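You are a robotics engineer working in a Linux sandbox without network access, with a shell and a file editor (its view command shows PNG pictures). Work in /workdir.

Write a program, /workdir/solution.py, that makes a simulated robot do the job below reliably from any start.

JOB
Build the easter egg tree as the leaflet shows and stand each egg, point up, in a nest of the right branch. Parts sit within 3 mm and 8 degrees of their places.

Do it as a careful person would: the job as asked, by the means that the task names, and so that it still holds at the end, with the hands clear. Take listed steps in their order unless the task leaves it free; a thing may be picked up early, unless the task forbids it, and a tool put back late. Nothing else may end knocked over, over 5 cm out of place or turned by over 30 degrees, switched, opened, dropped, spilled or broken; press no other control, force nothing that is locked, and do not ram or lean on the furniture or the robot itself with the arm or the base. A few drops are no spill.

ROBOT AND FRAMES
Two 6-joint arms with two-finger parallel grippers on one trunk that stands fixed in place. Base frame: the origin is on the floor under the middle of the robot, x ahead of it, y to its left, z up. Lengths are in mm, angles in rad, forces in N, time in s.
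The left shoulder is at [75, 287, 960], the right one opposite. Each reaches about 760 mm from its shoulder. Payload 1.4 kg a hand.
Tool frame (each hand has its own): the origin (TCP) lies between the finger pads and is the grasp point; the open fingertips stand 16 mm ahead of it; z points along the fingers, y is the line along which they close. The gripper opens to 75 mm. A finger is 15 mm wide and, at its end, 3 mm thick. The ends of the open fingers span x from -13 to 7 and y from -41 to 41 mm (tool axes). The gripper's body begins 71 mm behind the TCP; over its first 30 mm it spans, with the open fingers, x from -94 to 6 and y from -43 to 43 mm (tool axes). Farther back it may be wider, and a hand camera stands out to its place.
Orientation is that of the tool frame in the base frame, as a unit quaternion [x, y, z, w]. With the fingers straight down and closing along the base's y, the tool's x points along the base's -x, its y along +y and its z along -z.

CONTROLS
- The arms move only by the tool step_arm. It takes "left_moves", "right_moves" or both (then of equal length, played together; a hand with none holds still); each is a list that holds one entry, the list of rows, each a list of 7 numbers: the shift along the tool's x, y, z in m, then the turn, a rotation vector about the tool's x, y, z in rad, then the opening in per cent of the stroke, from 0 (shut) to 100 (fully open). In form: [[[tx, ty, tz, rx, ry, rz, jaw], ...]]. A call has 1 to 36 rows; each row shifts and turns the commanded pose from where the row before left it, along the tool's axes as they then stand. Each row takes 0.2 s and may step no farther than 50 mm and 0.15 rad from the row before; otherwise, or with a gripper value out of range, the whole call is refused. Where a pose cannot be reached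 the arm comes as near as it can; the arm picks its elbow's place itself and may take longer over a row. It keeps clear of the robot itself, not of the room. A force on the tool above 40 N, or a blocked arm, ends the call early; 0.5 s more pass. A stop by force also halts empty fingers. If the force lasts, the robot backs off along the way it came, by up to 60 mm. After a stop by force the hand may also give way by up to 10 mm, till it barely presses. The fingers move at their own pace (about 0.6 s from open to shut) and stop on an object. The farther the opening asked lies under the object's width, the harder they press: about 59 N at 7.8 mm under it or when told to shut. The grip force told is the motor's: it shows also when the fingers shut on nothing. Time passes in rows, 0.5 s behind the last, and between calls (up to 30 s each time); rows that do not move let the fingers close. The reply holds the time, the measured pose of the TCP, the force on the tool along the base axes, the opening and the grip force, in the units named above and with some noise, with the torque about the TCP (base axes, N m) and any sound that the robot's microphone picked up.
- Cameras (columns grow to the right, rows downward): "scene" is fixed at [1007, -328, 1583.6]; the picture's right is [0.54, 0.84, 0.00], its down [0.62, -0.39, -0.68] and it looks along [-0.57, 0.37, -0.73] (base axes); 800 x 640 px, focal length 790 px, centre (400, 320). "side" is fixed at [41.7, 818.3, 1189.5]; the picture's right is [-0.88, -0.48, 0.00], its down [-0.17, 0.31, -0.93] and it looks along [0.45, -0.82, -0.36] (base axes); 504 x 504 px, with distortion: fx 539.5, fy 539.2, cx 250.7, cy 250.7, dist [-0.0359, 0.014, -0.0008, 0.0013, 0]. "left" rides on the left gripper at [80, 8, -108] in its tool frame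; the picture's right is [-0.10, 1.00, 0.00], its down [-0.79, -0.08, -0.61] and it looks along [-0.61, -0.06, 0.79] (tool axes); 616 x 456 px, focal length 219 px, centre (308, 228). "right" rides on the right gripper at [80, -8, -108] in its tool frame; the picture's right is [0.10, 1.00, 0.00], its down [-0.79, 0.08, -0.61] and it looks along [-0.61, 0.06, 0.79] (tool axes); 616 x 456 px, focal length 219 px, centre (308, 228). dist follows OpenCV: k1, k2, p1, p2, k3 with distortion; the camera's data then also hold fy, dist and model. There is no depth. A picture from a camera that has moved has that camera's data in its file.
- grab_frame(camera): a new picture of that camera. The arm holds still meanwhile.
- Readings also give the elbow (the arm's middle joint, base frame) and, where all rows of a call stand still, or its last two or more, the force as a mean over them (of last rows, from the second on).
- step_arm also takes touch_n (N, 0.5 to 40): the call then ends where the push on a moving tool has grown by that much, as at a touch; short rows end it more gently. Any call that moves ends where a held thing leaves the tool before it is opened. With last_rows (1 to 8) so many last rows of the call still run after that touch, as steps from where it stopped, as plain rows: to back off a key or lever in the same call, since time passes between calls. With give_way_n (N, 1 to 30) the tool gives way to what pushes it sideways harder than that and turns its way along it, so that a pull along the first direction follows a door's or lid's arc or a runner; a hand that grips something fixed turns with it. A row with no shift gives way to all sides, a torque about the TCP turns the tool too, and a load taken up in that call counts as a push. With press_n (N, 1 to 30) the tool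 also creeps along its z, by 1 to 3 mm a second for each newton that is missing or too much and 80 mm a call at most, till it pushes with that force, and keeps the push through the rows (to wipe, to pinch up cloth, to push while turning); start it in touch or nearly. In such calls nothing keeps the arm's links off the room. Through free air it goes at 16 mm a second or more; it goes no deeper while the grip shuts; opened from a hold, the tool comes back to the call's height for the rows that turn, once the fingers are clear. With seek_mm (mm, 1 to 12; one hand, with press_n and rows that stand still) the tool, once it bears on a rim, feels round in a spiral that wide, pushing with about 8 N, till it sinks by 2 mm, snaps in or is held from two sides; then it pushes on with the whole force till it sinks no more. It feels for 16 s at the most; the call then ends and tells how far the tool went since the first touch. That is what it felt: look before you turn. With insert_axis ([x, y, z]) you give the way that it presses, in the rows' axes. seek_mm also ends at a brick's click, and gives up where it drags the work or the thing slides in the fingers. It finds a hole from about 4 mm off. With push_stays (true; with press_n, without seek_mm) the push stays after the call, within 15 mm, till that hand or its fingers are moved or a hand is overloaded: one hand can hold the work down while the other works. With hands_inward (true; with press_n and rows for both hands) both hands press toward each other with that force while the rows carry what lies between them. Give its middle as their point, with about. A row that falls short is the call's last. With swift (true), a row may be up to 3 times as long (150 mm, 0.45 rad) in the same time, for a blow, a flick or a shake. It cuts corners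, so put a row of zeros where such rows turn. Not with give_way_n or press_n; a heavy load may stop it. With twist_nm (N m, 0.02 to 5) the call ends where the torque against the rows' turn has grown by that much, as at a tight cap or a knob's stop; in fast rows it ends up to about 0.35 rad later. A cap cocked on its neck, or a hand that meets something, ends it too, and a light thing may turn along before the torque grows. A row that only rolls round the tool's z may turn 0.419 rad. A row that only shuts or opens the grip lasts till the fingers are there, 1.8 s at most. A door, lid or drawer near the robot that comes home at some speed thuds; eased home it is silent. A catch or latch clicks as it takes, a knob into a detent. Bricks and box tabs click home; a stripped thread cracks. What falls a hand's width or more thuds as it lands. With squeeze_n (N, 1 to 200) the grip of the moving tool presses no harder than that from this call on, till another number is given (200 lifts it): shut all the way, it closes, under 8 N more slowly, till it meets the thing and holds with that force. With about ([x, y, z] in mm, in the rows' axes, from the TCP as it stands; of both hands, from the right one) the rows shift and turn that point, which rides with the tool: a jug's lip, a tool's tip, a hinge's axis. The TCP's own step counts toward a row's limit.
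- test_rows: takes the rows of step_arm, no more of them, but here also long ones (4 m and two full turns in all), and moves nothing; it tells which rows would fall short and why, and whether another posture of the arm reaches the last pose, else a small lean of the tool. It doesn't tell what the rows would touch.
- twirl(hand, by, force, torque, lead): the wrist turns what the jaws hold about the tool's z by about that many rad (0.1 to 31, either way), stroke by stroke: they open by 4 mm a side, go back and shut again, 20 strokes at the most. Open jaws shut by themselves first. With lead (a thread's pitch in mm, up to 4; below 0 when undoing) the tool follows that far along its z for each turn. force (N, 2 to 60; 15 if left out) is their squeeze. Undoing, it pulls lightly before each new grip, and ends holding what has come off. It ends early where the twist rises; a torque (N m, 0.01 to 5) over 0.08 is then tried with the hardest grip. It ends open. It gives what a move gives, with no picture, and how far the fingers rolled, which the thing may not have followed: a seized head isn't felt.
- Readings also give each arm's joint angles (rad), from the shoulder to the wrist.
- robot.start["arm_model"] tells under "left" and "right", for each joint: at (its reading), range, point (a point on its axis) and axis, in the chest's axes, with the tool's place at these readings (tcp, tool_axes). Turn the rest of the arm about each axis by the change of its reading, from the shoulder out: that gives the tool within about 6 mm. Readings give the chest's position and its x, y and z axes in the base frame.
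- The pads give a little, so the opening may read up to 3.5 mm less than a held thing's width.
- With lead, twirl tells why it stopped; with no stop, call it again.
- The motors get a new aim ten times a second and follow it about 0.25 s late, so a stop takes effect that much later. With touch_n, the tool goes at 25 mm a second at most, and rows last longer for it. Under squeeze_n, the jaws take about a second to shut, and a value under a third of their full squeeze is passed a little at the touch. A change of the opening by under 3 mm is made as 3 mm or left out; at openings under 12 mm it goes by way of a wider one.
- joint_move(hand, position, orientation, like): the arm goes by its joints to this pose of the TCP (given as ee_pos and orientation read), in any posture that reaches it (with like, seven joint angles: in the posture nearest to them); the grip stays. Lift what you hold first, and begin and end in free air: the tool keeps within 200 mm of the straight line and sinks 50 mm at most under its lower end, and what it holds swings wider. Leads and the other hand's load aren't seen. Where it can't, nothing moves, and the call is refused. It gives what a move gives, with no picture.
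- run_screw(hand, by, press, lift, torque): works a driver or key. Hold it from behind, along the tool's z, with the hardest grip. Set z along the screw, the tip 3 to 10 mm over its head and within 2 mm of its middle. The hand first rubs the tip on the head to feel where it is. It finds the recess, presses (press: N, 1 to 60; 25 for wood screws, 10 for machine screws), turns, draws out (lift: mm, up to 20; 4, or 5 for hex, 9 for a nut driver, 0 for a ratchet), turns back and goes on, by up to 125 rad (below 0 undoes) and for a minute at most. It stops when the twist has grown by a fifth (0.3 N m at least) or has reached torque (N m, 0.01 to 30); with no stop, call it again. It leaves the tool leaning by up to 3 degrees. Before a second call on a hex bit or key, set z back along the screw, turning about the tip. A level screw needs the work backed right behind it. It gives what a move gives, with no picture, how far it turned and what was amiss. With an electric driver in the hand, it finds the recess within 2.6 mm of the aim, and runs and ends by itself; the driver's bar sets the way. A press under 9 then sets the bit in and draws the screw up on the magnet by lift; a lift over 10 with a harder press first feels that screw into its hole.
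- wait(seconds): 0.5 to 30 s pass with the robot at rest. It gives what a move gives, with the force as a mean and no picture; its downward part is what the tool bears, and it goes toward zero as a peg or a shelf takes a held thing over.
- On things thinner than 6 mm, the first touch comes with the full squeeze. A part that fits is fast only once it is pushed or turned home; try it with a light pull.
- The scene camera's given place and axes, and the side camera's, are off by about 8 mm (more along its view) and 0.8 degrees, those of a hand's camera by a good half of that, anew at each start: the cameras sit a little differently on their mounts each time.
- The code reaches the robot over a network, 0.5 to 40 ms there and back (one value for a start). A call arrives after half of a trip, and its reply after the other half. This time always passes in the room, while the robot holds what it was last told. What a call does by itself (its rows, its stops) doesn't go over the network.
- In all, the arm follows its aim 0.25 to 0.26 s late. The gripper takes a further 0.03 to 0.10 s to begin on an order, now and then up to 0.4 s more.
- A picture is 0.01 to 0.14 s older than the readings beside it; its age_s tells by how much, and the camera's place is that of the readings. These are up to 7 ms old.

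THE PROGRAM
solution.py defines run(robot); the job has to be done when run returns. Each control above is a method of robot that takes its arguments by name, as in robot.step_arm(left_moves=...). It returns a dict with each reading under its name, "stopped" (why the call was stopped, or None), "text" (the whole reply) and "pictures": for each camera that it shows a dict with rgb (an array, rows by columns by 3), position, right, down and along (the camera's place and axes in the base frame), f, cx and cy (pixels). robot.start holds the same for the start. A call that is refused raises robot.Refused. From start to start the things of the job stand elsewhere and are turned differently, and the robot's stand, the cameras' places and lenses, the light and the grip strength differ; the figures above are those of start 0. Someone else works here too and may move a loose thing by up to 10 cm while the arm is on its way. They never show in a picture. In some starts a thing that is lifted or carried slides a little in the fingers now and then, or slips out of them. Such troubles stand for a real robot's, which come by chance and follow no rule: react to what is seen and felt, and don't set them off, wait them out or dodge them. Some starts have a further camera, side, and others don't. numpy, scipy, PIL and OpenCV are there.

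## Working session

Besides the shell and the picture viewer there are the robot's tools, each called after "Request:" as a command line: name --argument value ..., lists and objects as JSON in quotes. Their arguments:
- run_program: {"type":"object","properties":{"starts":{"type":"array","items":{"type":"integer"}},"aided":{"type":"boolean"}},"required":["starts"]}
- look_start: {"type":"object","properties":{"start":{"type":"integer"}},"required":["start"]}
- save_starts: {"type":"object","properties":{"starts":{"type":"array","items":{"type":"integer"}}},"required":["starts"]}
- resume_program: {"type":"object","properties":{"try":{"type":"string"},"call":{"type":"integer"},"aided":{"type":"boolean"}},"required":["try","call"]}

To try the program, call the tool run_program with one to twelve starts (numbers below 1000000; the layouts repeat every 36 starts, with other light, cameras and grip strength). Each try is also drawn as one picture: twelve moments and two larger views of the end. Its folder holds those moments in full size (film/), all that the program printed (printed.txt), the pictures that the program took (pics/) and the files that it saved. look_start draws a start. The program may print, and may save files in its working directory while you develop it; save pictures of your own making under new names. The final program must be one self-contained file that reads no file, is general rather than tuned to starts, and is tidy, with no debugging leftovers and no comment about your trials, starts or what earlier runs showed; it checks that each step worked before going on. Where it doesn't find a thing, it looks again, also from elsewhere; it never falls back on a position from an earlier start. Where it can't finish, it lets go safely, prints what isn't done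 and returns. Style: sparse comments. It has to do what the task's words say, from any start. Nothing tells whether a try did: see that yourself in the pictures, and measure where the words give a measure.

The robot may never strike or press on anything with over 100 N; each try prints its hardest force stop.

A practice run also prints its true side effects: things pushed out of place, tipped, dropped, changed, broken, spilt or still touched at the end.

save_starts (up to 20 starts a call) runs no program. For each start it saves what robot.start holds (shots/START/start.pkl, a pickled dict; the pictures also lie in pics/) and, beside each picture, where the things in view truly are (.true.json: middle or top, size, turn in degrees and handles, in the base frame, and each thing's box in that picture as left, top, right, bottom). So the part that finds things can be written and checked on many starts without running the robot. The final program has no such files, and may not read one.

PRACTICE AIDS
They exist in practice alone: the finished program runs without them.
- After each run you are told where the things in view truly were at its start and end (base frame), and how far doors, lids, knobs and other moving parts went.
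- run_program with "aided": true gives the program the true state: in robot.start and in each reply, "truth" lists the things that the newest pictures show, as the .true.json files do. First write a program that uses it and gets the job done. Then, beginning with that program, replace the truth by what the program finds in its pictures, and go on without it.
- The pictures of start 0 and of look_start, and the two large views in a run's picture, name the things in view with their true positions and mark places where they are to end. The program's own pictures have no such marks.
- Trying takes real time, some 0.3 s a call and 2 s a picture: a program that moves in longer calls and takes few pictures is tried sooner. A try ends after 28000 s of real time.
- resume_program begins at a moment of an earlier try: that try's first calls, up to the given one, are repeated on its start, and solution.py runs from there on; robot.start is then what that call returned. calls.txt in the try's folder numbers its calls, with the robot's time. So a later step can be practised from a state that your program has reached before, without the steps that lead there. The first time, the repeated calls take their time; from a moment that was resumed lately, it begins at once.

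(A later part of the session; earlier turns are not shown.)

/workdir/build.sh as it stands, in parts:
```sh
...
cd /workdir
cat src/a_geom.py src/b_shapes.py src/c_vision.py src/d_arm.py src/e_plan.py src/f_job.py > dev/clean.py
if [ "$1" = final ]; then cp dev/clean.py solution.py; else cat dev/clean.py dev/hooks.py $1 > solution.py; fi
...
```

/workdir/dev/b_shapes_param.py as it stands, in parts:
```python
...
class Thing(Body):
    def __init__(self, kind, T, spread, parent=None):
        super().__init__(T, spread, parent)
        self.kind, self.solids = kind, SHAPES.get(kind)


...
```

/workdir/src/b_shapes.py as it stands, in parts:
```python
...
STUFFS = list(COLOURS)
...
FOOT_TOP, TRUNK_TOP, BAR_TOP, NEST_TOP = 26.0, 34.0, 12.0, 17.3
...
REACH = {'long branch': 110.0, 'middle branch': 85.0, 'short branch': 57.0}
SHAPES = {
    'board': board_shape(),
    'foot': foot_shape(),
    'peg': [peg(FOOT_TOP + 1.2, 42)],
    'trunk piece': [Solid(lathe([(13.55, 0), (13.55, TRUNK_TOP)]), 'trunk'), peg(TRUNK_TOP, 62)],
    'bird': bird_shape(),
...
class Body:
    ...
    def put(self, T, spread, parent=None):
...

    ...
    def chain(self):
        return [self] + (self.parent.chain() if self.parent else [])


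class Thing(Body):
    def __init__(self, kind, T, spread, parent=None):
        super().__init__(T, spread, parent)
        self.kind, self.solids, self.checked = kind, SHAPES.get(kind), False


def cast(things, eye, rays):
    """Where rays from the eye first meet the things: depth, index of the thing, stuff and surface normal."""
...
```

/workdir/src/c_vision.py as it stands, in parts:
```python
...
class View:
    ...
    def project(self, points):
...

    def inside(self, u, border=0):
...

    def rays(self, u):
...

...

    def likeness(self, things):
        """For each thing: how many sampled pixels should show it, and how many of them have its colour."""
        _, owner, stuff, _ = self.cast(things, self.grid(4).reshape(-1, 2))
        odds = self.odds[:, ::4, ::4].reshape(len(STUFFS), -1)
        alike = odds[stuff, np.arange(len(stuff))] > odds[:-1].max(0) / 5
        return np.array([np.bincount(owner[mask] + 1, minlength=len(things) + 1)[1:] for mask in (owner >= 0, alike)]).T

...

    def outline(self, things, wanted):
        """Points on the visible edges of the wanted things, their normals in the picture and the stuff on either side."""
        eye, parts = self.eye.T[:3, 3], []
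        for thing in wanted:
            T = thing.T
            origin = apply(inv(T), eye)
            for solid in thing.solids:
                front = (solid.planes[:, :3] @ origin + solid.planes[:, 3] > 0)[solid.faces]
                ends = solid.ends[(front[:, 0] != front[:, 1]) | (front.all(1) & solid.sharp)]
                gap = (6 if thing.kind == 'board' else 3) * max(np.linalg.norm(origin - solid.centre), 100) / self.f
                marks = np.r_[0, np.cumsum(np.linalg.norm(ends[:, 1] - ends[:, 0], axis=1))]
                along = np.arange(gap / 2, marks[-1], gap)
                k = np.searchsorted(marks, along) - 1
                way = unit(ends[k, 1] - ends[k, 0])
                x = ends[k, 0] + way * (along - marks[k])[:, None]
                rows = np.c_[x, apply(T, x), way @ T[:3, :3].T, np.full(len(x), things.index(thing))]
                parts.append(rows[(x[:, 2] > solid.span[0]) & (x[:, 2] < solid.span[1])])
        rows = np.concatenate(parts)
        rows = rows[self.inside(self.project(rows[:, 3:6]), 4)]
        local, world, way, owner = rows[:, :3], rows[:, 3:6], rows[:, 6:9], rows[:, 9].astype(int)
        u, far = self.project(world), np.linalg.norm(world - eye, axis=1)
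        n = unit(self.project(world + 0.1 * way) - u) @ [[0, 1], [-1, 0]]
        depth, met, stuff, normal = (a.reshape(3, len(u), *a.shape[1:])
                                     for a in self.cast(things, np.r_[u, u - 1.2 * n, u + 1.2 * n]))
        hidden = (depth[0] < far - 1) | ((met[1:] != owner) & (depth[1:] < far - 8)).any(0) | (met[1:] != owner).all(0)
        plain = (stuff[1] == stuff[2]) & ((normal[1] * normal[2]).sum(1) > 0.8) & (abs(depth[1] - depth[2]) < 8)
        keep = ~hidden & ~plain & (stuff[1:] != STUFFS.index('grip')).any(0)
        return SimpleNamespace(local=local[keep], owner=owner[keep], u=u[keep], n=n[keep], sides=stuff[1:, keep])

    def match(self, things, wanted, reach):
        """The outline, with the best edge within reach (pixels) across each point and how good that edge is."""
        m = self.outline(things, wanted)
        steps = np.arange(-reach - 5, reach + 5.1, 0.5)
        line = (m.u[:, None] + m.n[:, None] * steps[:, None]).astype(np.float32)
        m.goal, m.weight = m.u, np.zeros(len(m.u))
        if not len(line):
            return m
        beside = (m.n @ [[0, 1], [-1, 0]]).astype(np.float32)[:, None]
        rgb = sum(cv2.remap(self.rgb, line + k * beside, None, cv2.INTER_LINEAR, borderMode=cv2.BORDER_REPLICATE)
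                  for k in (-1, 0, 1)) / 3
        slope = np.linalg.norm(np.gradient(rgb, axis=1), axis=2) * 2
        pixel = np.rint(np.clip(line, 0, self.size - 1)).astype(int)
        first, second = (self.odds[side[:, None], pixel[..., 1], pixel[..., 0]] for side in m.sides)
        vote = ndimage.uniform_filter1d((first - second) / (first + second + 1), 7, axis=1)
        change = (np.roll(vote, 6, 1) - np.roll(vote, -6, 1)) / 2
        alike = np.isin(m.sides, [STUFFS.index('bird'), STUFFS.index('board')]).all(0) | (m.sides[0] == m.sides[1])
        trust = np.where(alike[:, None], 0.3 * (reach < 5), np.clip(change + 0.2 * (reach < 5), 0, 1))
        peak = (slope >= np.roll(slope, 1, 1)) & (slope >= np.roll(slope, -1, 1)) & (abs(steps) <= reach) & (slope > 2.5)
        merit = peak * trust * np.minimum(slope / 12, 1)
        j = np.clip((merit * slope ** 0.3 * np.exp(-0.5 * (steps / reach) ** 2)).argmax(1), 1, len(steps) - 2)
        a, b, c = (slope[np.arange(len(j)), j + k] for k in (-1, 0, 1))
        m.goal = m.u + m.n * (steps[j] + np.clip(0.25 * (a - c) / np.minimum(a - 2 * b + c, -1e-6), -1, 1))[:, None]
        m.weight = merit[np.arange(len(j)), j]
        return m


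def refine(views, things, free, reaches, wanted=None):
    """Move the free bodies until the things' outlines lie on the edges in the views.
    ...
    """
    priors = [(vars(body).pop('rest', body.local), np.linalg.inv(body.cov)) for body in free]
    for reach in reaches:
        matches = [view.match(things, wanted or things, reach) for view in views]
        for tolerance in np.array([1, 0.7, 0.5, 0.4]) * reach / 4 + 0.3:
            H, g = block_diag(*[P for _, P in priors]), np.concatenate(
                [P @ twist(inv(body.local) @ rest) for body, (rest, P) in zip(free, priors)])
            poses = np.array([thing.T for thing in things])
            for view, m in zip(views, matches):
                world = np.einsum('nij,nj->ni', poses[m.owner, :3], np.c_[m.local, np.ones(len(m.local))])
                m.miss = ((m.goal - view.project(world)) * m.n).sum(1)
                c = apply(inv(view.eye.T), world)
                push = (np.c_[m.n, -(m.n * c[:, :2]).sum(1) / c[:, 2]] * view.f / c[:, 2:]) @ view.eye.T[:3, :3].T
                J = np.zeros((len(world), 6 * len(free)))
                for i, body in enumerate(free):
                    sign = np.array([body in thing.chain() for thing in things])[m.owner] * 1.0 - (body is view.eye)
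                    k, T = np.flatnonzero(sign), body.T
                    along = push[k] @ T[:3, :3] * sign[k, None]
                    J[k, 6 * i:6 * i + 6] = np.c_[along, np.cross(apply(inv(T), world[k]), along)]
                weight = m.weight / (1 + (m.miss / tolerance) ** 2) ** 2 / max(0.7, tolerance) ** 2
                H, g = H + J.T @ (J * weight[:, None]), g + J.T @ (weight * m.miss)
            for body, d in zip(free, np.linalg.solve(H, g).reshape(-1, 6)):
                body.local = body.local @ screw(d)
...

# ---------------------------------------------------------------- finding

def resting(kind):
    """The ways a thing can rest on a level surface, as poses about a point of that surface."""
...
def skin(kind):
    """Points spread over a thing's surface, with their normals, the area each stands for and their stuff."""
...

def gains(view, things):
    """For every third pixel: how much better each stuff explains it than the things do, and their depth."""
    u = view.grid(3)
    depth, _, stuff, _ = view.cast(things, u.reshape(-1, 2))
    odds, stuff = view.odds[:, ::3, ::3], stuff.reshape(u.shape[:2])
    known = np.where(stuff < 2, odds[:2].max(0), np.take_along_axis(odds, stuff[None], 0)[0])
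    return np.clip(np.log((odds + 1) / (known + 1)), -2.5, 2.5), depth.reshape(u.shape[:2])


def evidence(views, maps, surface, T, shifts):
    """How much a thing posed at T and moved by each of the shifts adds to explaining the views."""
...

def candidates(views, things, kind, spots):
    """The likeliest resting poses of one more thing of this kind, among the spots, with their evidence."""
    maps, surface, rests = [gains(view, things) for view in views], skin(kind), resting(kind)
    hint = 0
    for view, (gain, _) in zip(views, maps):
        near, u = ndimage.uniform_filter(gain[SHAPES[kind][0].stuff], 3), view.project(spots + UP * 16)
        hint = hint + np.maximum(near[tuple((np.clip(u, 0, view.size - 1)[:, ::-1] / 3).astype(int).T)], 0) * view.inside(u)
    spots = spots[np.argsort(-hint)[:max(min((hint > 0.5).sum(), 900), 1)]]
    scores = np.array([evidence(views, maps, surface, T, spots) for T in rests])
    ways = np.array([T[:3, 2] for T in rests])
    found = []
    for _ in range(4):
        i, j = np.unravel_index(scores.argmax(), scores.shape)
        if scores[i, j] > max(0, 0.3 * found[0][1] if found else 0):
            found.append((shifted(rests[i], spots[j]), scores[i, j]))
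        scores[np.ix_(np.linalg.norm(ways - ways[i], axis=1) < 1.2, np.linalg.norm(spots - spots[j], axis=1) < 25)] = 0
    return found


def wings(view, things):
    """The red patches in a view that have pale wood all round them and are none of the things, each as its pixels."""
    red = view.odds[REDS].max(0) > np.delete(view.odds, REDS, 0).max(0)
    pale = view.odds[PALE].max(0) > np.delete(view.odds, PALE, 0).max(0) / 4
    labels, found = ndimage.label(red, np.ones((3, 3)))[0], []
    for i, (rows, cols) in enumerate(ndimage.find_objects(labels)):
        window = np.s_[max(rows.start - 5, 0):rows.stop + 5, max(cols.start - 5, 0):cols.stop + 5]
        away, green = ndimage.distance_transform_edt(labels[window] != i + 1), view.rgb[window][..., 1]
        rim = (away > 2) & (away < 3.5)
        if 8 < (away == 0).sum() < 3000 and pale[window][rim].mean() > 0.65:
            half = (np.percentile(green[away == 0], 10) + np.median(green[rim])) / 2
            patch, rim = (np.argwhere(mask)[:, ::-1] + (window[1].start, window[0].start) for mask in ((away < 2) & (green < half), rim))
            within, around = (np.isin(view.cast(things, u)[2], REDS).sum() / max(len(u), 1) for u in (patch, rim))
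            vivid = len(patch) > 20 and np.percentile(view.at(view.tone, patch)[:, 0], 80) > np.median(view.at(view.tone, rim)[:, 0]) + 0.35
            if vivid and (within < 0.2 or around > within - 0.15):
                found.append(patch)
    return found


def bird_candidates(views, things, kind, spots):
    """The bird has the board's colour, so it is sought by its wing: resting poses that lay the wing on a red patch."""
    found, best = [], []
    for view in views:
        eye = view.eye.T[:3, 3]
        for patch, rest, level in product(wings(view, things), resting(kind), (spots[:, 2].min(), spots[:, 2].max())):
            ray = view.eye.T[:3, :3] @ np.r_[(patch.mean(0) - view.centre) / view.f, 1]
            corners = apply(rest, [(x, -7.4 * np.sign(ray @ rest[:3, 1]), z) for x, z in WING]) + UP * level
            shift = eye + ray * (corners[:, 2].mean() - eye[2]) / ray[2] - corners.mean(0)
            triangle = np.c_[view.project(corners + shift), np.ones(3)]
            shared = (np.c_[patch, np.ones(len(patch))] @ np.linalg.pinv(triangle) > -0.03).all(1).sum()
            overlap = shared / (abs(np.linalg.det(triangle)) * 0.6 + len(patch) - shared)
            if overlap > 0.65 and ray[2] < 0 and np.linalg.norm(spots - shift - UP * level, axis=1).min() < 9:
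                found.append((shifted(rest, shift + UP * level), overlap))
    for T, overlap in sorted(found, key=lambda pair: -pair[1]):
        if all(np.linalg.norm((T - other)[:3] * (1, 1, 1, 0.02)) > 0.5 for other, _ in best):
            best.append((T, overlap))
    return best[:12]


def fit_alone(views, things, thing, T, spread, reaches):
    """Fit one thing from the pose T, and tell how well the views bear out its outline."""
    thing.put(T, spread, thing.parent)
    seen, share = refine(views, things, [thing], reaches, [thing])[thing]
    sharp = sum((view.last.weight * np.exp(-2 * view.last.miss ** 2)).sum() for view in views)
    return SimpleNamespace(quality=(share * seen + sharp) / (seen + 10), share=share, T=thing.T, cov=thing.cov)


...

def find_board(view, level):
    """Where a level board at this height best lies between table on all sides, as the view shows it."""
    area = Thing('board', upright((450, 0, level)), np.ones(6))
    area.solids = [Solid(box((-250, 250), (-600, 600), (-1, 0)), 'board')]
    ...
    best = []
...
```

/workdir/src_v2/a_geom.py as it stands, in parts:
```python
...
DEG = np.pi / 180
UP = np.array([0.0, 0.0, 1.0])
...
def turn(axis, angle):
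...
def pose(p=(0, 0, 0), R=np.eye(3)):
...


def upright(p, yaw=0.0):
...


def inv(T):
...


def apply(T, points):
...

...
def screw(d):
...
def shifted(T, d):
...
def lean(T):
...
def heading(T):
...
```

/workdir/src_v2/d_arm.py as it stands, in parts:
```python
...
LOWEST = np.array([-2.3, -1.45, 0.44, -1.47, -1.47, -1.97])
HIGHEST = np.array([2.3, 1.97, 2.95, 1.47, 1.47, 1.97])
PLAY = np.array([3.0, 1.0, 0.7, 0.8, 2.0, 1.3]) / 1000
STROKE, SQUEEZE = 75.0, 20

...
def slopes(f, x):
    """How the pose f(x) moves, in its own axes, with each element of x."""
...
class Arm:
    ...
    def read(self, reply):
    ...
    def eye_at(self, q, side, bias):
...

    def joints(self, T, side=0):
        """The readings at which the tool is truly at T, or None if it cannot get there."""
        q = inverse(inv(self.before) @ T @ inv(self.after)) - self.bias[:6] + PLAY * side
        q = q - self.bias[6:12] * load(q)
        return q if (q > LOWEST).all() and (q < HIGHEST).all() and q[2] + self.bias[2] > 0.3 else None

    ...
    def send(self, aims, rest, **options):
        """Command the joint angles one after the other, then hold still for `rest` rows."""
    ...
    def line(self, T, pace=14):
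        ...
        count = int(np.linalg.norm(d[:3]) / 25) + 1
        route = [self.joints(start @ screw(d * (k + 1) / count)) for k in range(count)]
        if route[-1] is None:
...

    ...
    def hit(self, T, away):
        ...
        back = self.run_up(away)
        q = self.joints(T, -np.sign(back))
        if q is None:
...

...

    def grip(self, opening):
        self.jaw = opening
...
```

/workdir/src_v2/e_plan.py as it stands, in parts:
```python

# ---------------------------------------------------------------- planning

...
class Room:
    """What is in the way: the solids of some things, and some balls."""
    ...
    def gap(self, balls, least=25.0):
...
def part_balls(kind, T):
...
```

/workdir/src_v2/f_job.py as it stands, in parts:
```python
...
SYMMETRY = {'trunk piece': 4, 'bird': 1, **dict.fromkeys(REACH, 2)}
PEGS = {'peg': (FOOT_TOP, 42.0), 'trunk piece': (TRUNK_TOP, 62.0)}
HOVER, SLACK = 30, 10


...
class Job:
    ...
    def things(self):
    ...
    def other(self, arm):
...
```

```bash
cd /workdir && python3 - <<'EOF'
import re
p='src/c_vision.py';s=open(p).read()
def sub(a,b,cnt=1):
    global s
    assert a in s,a
    s=s.replace(a,b,cnt)
i,j=s.index('    def likeness(self, things):'),s.index('    def outline(self')
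s=s[:i]+'''    def verdicts(self, stuff, u):
        col, row = np.moveaxis(np.clip(u + 0.5, 0, self.size - 1).astype(int), -1, 0)
        return self.verdict[stuff, row, col] * self.inside(u)

    def samples(self, things, wanted, margin):
        """Points on the wanted things, in the camera's axes, with their stuffs; small patches get more than their share."""
        u = np.mgrid[-margin:self.size[0] + margin:6, -margin:self.size[1] + margin:6].reshape(2, -1).T
        depth, owner, stuff, _ = self.cast(things, u)
        patch = (owner + 1) * len(STUFFS) + stuff
        chance = np.sqrt(32 / np.bincount(patch)[patch]) * np.array([thing in wanted for thing in things] + [False])[owner]
        keep = np.random.default_rng(0).random(len(u)) < chance
        return self.rays(u[keep]) * depth[keep, None], stuff[keep]

    def discord(self, points, stuff, moves=np.zeros((1, 6))):
        """For each small move of the camera, the share of the points that fall on a wrong colour."""
        c = points - moves[:, None, :3] - np.cross(moves[:, None, 3:], points)
        verdict = self.verdicts(stuff, c[..., :2] / np.maximum(c[..., 2:], 1) * self.f + self.centre)
        return ((verdict < 0).sum(1) + 5) / ((verdict != 0).sum(1) + 20)

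    def align(self, things, wanted, cov):
        """Move the camera, within the doubt `cov`, to where the picture's colours best agree with the things."""
        rng, root, (points, stuff) = np.random.default_rng(0), np.linalg.cholesky(cov), self.samples(things, wanted, 48)
        tries, best = rng.normal(size=(900, 6)), np.zeros((1, 6))
        for _ in range(7):
            tries = np.r_[best, tries]
            best = tries[np.argsort(self.discord(points, stuff, tries @ root.T) + 0.006 * (tries ** 2).sum(1))[:20]]
            tries = best[rng.integers(20, size=250)] + rng.multivariate_normal(np.zeros(6), np.cov(best.T) * 0.4, 250)
        self.eye.local = self.eye.local @ screw(root @ best[0])

    def locate(self, things, wanted):
        """Fit the camera to the edges of the wanted things, by way of their colours if need be. Returns the fit's merit."""
        eye, start, cov, fits = self.eye, self.eye.local, self.eye.cov, []
        for widen in (0, 2, 10):
            eye.local, eye.cov = start, cov
            if widen:
                self.align(things, wanted, (cov + np.diag(np.repeat([2, 0.01], 3) ** 2)) * widen)
            refine([self], things, [eye], (12, 6, 3), wanted)
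            found = self.last.found
            fits.append((found.sum() / (len(found) + 20) - 2 * self.discord(*self.samples(things, wanted, 0))[0], eye.local))
            if fits[-1][0] > 0.4:
                break
        merit, eye.local = max(fits, key=lambda fit: fit[0])
        return merit

'''+s[j:]
sub('''    def match(self, things, wanted, reach):''','''    def across(self, m, steps):
        """The colours at these steps (pixels) across the outline m, and where they were taken."""
        line = np.float32(m.u[:, None] + m.n[:, None] * steps[:, None])
        beside = np.float32(m.n @ [[0, 1], [-1, 0]])[:, None]
        if not len(line):
            return np.zeros((0, len(steps), 3)), line
        return sum(cv2.remap(self.rgb, line + k * beside, None, cv2.INTER_LINEAR, borderMode=cv2.BORDER_REPLICATE)
                   for k in (-1, 0, 1)) / 3, line

    def match(self, things, wanted, reach):''')
i,j=s.index("        line = (m.u[:, None] + m.n[:, None] * steps"),s.index("        slope = np.linalg.norm(np.gradient")
s=s[:i]+"        rgb, line = self.across(m, steps)\n"+s[j:]
i,j=s.index("    for view, m in zip(views, matches):\n        view.last = m"),s.index("# ---------------------------------------------------------------- finding")
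s=s[:i]+'''    for view, m in zip(views, matches):
        view.last, m.found = m, (m.weight > 0.05) & (abs(m.miss) < 1)
    owner, found = np.concatenate([m.owner for m in matches]), np.concatenate([m.found for m in matches])
    return {thing: ((owner == i).sum(), found[owner == i].sum() / max((owner == i).sum(), 1)) for i, thing in enumerate(things)}


'''+s[j:]
sub('''def gains(view, things):''','''def likeness(views, things, thing):
    """The share of a thing's pixels that have a wrong colour (of its worst stuff), and how many have the right one."""
    points, normals, area, stuff = skin(thing.kind)
    points, normals, tally = apply(thing.T, points), normals @ thing.T[:3, :3].T, np.zeros((2, len(STUFFS)))
    for view in views:
        to_eye, u = view.eye.T[:3, 3] - points, view.project(points)
        far, verdict = np.linalg.norm(to_eye, axis=1), view.verdicts(stuff, u)
        pixels = area * np.maximum((to_eye * normals).sum(1), 0) * view.f ** 2 / far ** 3 * (view.cast(things, u)[0] > far - 1.5)
        tally += [np.bincount(stuff, pixels * (verdict == sign), len(STUFFS)) for sign in (-1, 1)]
    return (tally[0] / (tally.sum(0) + 40)).max(), tally[1].sum()


def gains(view, things):''')
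sub("return np.clip(np.log((odds + 1) / (known + 1)), -2.5, 2.5), depth","return np.clip(np.log((odds + 1) / (known + 1)), -2.5, 2.5) * abs(view.verdict[0, ::3, ::3]), depth")
i,j=s.index("def candidates(views"),s.index("def wings(view")
s=s[:i]+'''def candidates(views, things, kind, spots, seats):
    """The likeliest poses of one more thing of this kind, resting on one of the spots or in a seat, with their evidence."""
    maps, surface, rests = [gains(view, things) for view in views], skin(kind), resting(kind)
    hint = 0
    for view, (gain, _) in zip(views, maps):
        near, u = ndimage.uniform_filter(gain[SHAPES[kind][0].stuff], 3), view.project(spots + UP * 16)
        hint = hint + np.maximum(near[tuple((np.clip(u, 0, view.size - 1)[:, ::-1] / 3).astype(int).T)], 0) * view.inside(u)
    spots = spots[np.argsort(-hint)[:max(min((hint > 0.5).sum(), 900), 1)]]
    scores = np.array([evidence(views, maps, surface, T, spots) for T in rests])
    ways = np.array([T[:3, 2] for T in rests])
    found, least = [(T, evidence(views, maps, surface, T, np.zeros((1, 3)))[0]) for T in seats], max(0.3 * scores.max(), 20)
    for _ in range(5):
        i, j = np.unravel_index(scores.argmax(), scores.shape)
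        found.append((shifted(rests[i], spots[j]), scores[i, j]))
        scores[np.ix_(np.linalg.norm(ways - ways[i], axis=1) < 1.2, np.linalg.norm(spots - spots[j], axis=1) < 25)] = 0
    return [(T, score) for T, score in found if score > least]


'''+s[j:]
sub("def bird_candidates(views, things, kind, spots):","def bird_candidates(views, things, kind, spots, seats):")
sub("    return best[:12]","    return best[:12] + [(T, 1) for T in seats]")
i,j=s.index("def fit_alone("),s.index("def find_board(")
s=s[:i]+'''def riders(things, thing):
    return [other for other in things if thing in other.chain()]


def fit_alone(views, things, thing, T, spread, reaches):
    """Fit one thing, with all that it carries, from the pose T, and tell how well the views bear it out."""
    thing.put(T, spread, thing.parent)
    refine(views, things, [thing], reaches, riders(things, thing))
    found, weight, miss = np.concatenate([(view.last.found, view.last.weight, view.last.miss) for view in views], 1)
    wrong, right = likeness(views, things, thing)
    return SimpleNamespace(quality=(found + weight * np.exp(-2 * miss ** 2)).sum() / (len(miss) + 10) - wrong,
                           share=found.sum() / max(len(miss), 1), wrong=wrong, right=right, T=thing.T, cov=thing.cov)


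def keep_best(thing, fits):
    best = max(fits, key=lambda fit: fit.quality)
    thing.put(best.T, np.zeros(6), thing.parent)
    thing.cov = best.cov
    return best


def fit_spin(views, things, thing):
    """Turn a thing with a square peg about its axis to where the peg's edges stand out best."""
    start, angles, scores = thing.local, np.arange(-45, 45, 3) * DEG, []
    for angle in angles:
        thing.local, score = start @ upright((0, 0, 0), angle), 0
        for view in views:
            m = view.outline(things, [thing])
            tones = np.log(view.across(m, np.arange(-1.4, 1.5, 0.7))[0][m.local[:, 2] > PEGS[thing.kind][0] + 1] + 8)
            contrast = np.linalg.norm(tones[:, 2:] - tones[:, :-2], axis=2).max(1)
            score += (contrast / (contrast + 0.12) - 0.3).sum()
        scores.append(score + np.exp(-(angle / 0.15) ** 2))
    thing.local = start @ upright((0, 0, 0), angles[np.argmax(scores)])
    thing.cov[5, 5] += (2 * DEG) ** 2
    refine(views, things, [thing], (2, 1.5), [thing])


def fit_tipping(views, things, branch):
    """Fit a branch and all above it, trying the angles that an egg may have tipped it to."""
    level = upright(branch.T[:3, 3], heading(branch.T))
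    poses = [branch.T] + [level @ pose(R=turn(1, angle * DEG)) for angle in (0, -3.5, 3.5, -7, 7)]
    keep_best(branch, [fit_alone(views, things, branch, T, (3, 2, 1, 2, 2, 1.5), (7, 3, 1.5)) for T in poses])


def fit_widely(views, things, thing, axes, spread):
    """Fit a thing from many poses that are strewn round its present one by `spread` (mm, degrees) in the given axes."""
    rng, fits = np.random.default_rng(0), [fit_alone(views, things, thing, thing.T, (1, 1, 1, 1, 1, 1), (3, 1.5))]
    fits[0].quality += 0.15
    for scale in np.linspace(1.2, 0.4, 24):
        best = keep_best(thing, fits)
        if best.share > 0.8:
            break
        frame = pose(apply(best.T, skin(thing.kind)[0].mean(0)), axes)
        T = frame @ screw(rng.normal(size=6) * spread * np.repeat([scale, scale * DEG], 3)) @ inv(frame) @ best.T
        fits.append(fit_alone(views, things, thing, T, (4, 4, 4, 6, 6, 6), (10, 5, 2.5, 1.5)))
    return keep_best(thing, fits).share


def find(views, things, kind, spots, seats):
    """One more thing of this kind as the views show it, or None."""
    thing, fits = Thing(kind, np.eye(4), np.ones(6)), []
    for T, score in (bird_candidates if kind == 'bird' else candidates)(views, things, kind, spots, seats):
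        spread = (5, 5, 2, 10, 10, 15) if lean(T) > 1 else (5, 5, 0.1, 0.1, 0.1, 15)
        fit = fit_alone(views, things + [thing], thing, T, spread, (8, 4, 2, 1.5))
        bare = likeness(views, [thing], thing)[1]
        if fit.quality > 0.35 and fit.wrong < 0.25 and fit.right > max(80, 0.45 * bare) and Room(things).gap(part_balls(kind, fit.T)) > -6:
            fits.append((fit.quality * score ** 0.6 * (0.8 if lean(T) > 1 else 1), fit.T, spread))
    if not fits:
        return None
    thing.put(*max(fits, key=lambda fit: fit[0])[1:])
    return thing


'''+s[j:]
open(p,'w').write(s)

p='src/b_shapes.py';s=open(p).read()
sub("SHAPES = {\n","PEGS = {'peg': (FOOT_TOP, 42.0), 'trunk piece': (TRUNK_TOP, 62.0)}\nSHAPES = {\n")
sub("self.kind, self.solids, self.checked = kind, SHAPES.get(kind), False","self.kind, self.solids = kind, SHAPES.get(kind)")
sub('''        return [self] + (self.parent.chain() if self.parent else [])
''','''        return [self] + (self.parent.chain() if self.parent else [])

    def levelled(self):
        """The pose that it would have if neither it nor anything under it leaned."""
        T = upright(self.local[:3, 3], heading(self.local))
        return self.parent.levelled() @ T if self.parent else T
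''')
open(p,'w').write(s)

p='src/d_arm.py';s=open(p).read()
sub("STROKE, SQUEEZE = 75.0, 20","STROKE = 75.0")
sub('''    def joints(self, T, side=0):
        """The readings at which the tool is truly at T, or None if it cannot get there."""''','''    def unsure(self, q):
        """By how many mm the tool may lie beside where it is expected at q."""
        J = slopes(lambda bias: self.eye_at(q, 0, bias) @ self.hand.local, self.bias)[:3]
        return np.sqrt(np.trace(J @ self.doubt @ J.T))

    def joints(self, T, side=0, spare=0):
        """The readings at which the tool is truly at T, or None if they lie over `spare` beyond the ranges in use."""''')
sub("if (q > LOWEST).all() and (q < HIGHEST).all() and","if (q > LOWEST - spare).all() and (q < HIGHEST + spare).all() and")
sub("self.joints(start @ screw(d * (k + 1) / count)) for","self.joints(start @ screw(d * (k + 1) / count), 0, SPARE) for")
sub("q = self.joints(T, -np.sign(back))","q = self.joints(T, -np.sign(back), SPARE)")
sub("STROKE = 75.0","STROKE, SPARE = 75.0, 0.07")
i=s.index("    def grip(self, opening):");j=s.index("# ---------------------------------------------------------------- planning") if "- planning" in s else len(s)
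s=s[:i]+'''    def shut(self, force):
        self.jaw = 0
        self.send([], 3, squeeze_n=force)

    def open(self, opening):
        """Stop leaning on what is held, then let go."""
        self.send([self.q + self.lag.mean(0)], 0)
        self.jaw = opening
        self.send([], 1)
'''+s[j:]
open(p,'w').write(s)
EOF
tail -20 src/d_arm.py; head -5 src/e_plan.py
```

```text
        if q is None:
            raise Mishap(f'the {self.name} arm cannot reach')
        self.follow([q + back, q + back, q + back / 2, q], 40, ease=True)

    def dip(self, angle):
        """Lower the arm by the shoulder alone; friction holds the other joints where they are."""
        aim = self.q + self.lag.mean(0)
        aim[1] = self.q[1] + self.lag[1, 1]
        self.side[1] = 1
        self.send([aim + np.eye(6)[1] * angle * k / 3 for k in (1, 2, 3)], 2)

    def shut(self, force):
        self.jaw = 0
        self.send([], 3, squeeze_n=force)

    def open(self, opening):
        """Stop leaning on what is held, then let go."""
        self.send([self.q + self.lag.mean(0)], 0)
        self.jaw = opening
        self.send([], 1)


# ---------------------------------------------------------------- planning

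CEILING, LEVERS = 1040, np.array([450, 450, 330, 220, 160, 90])
```

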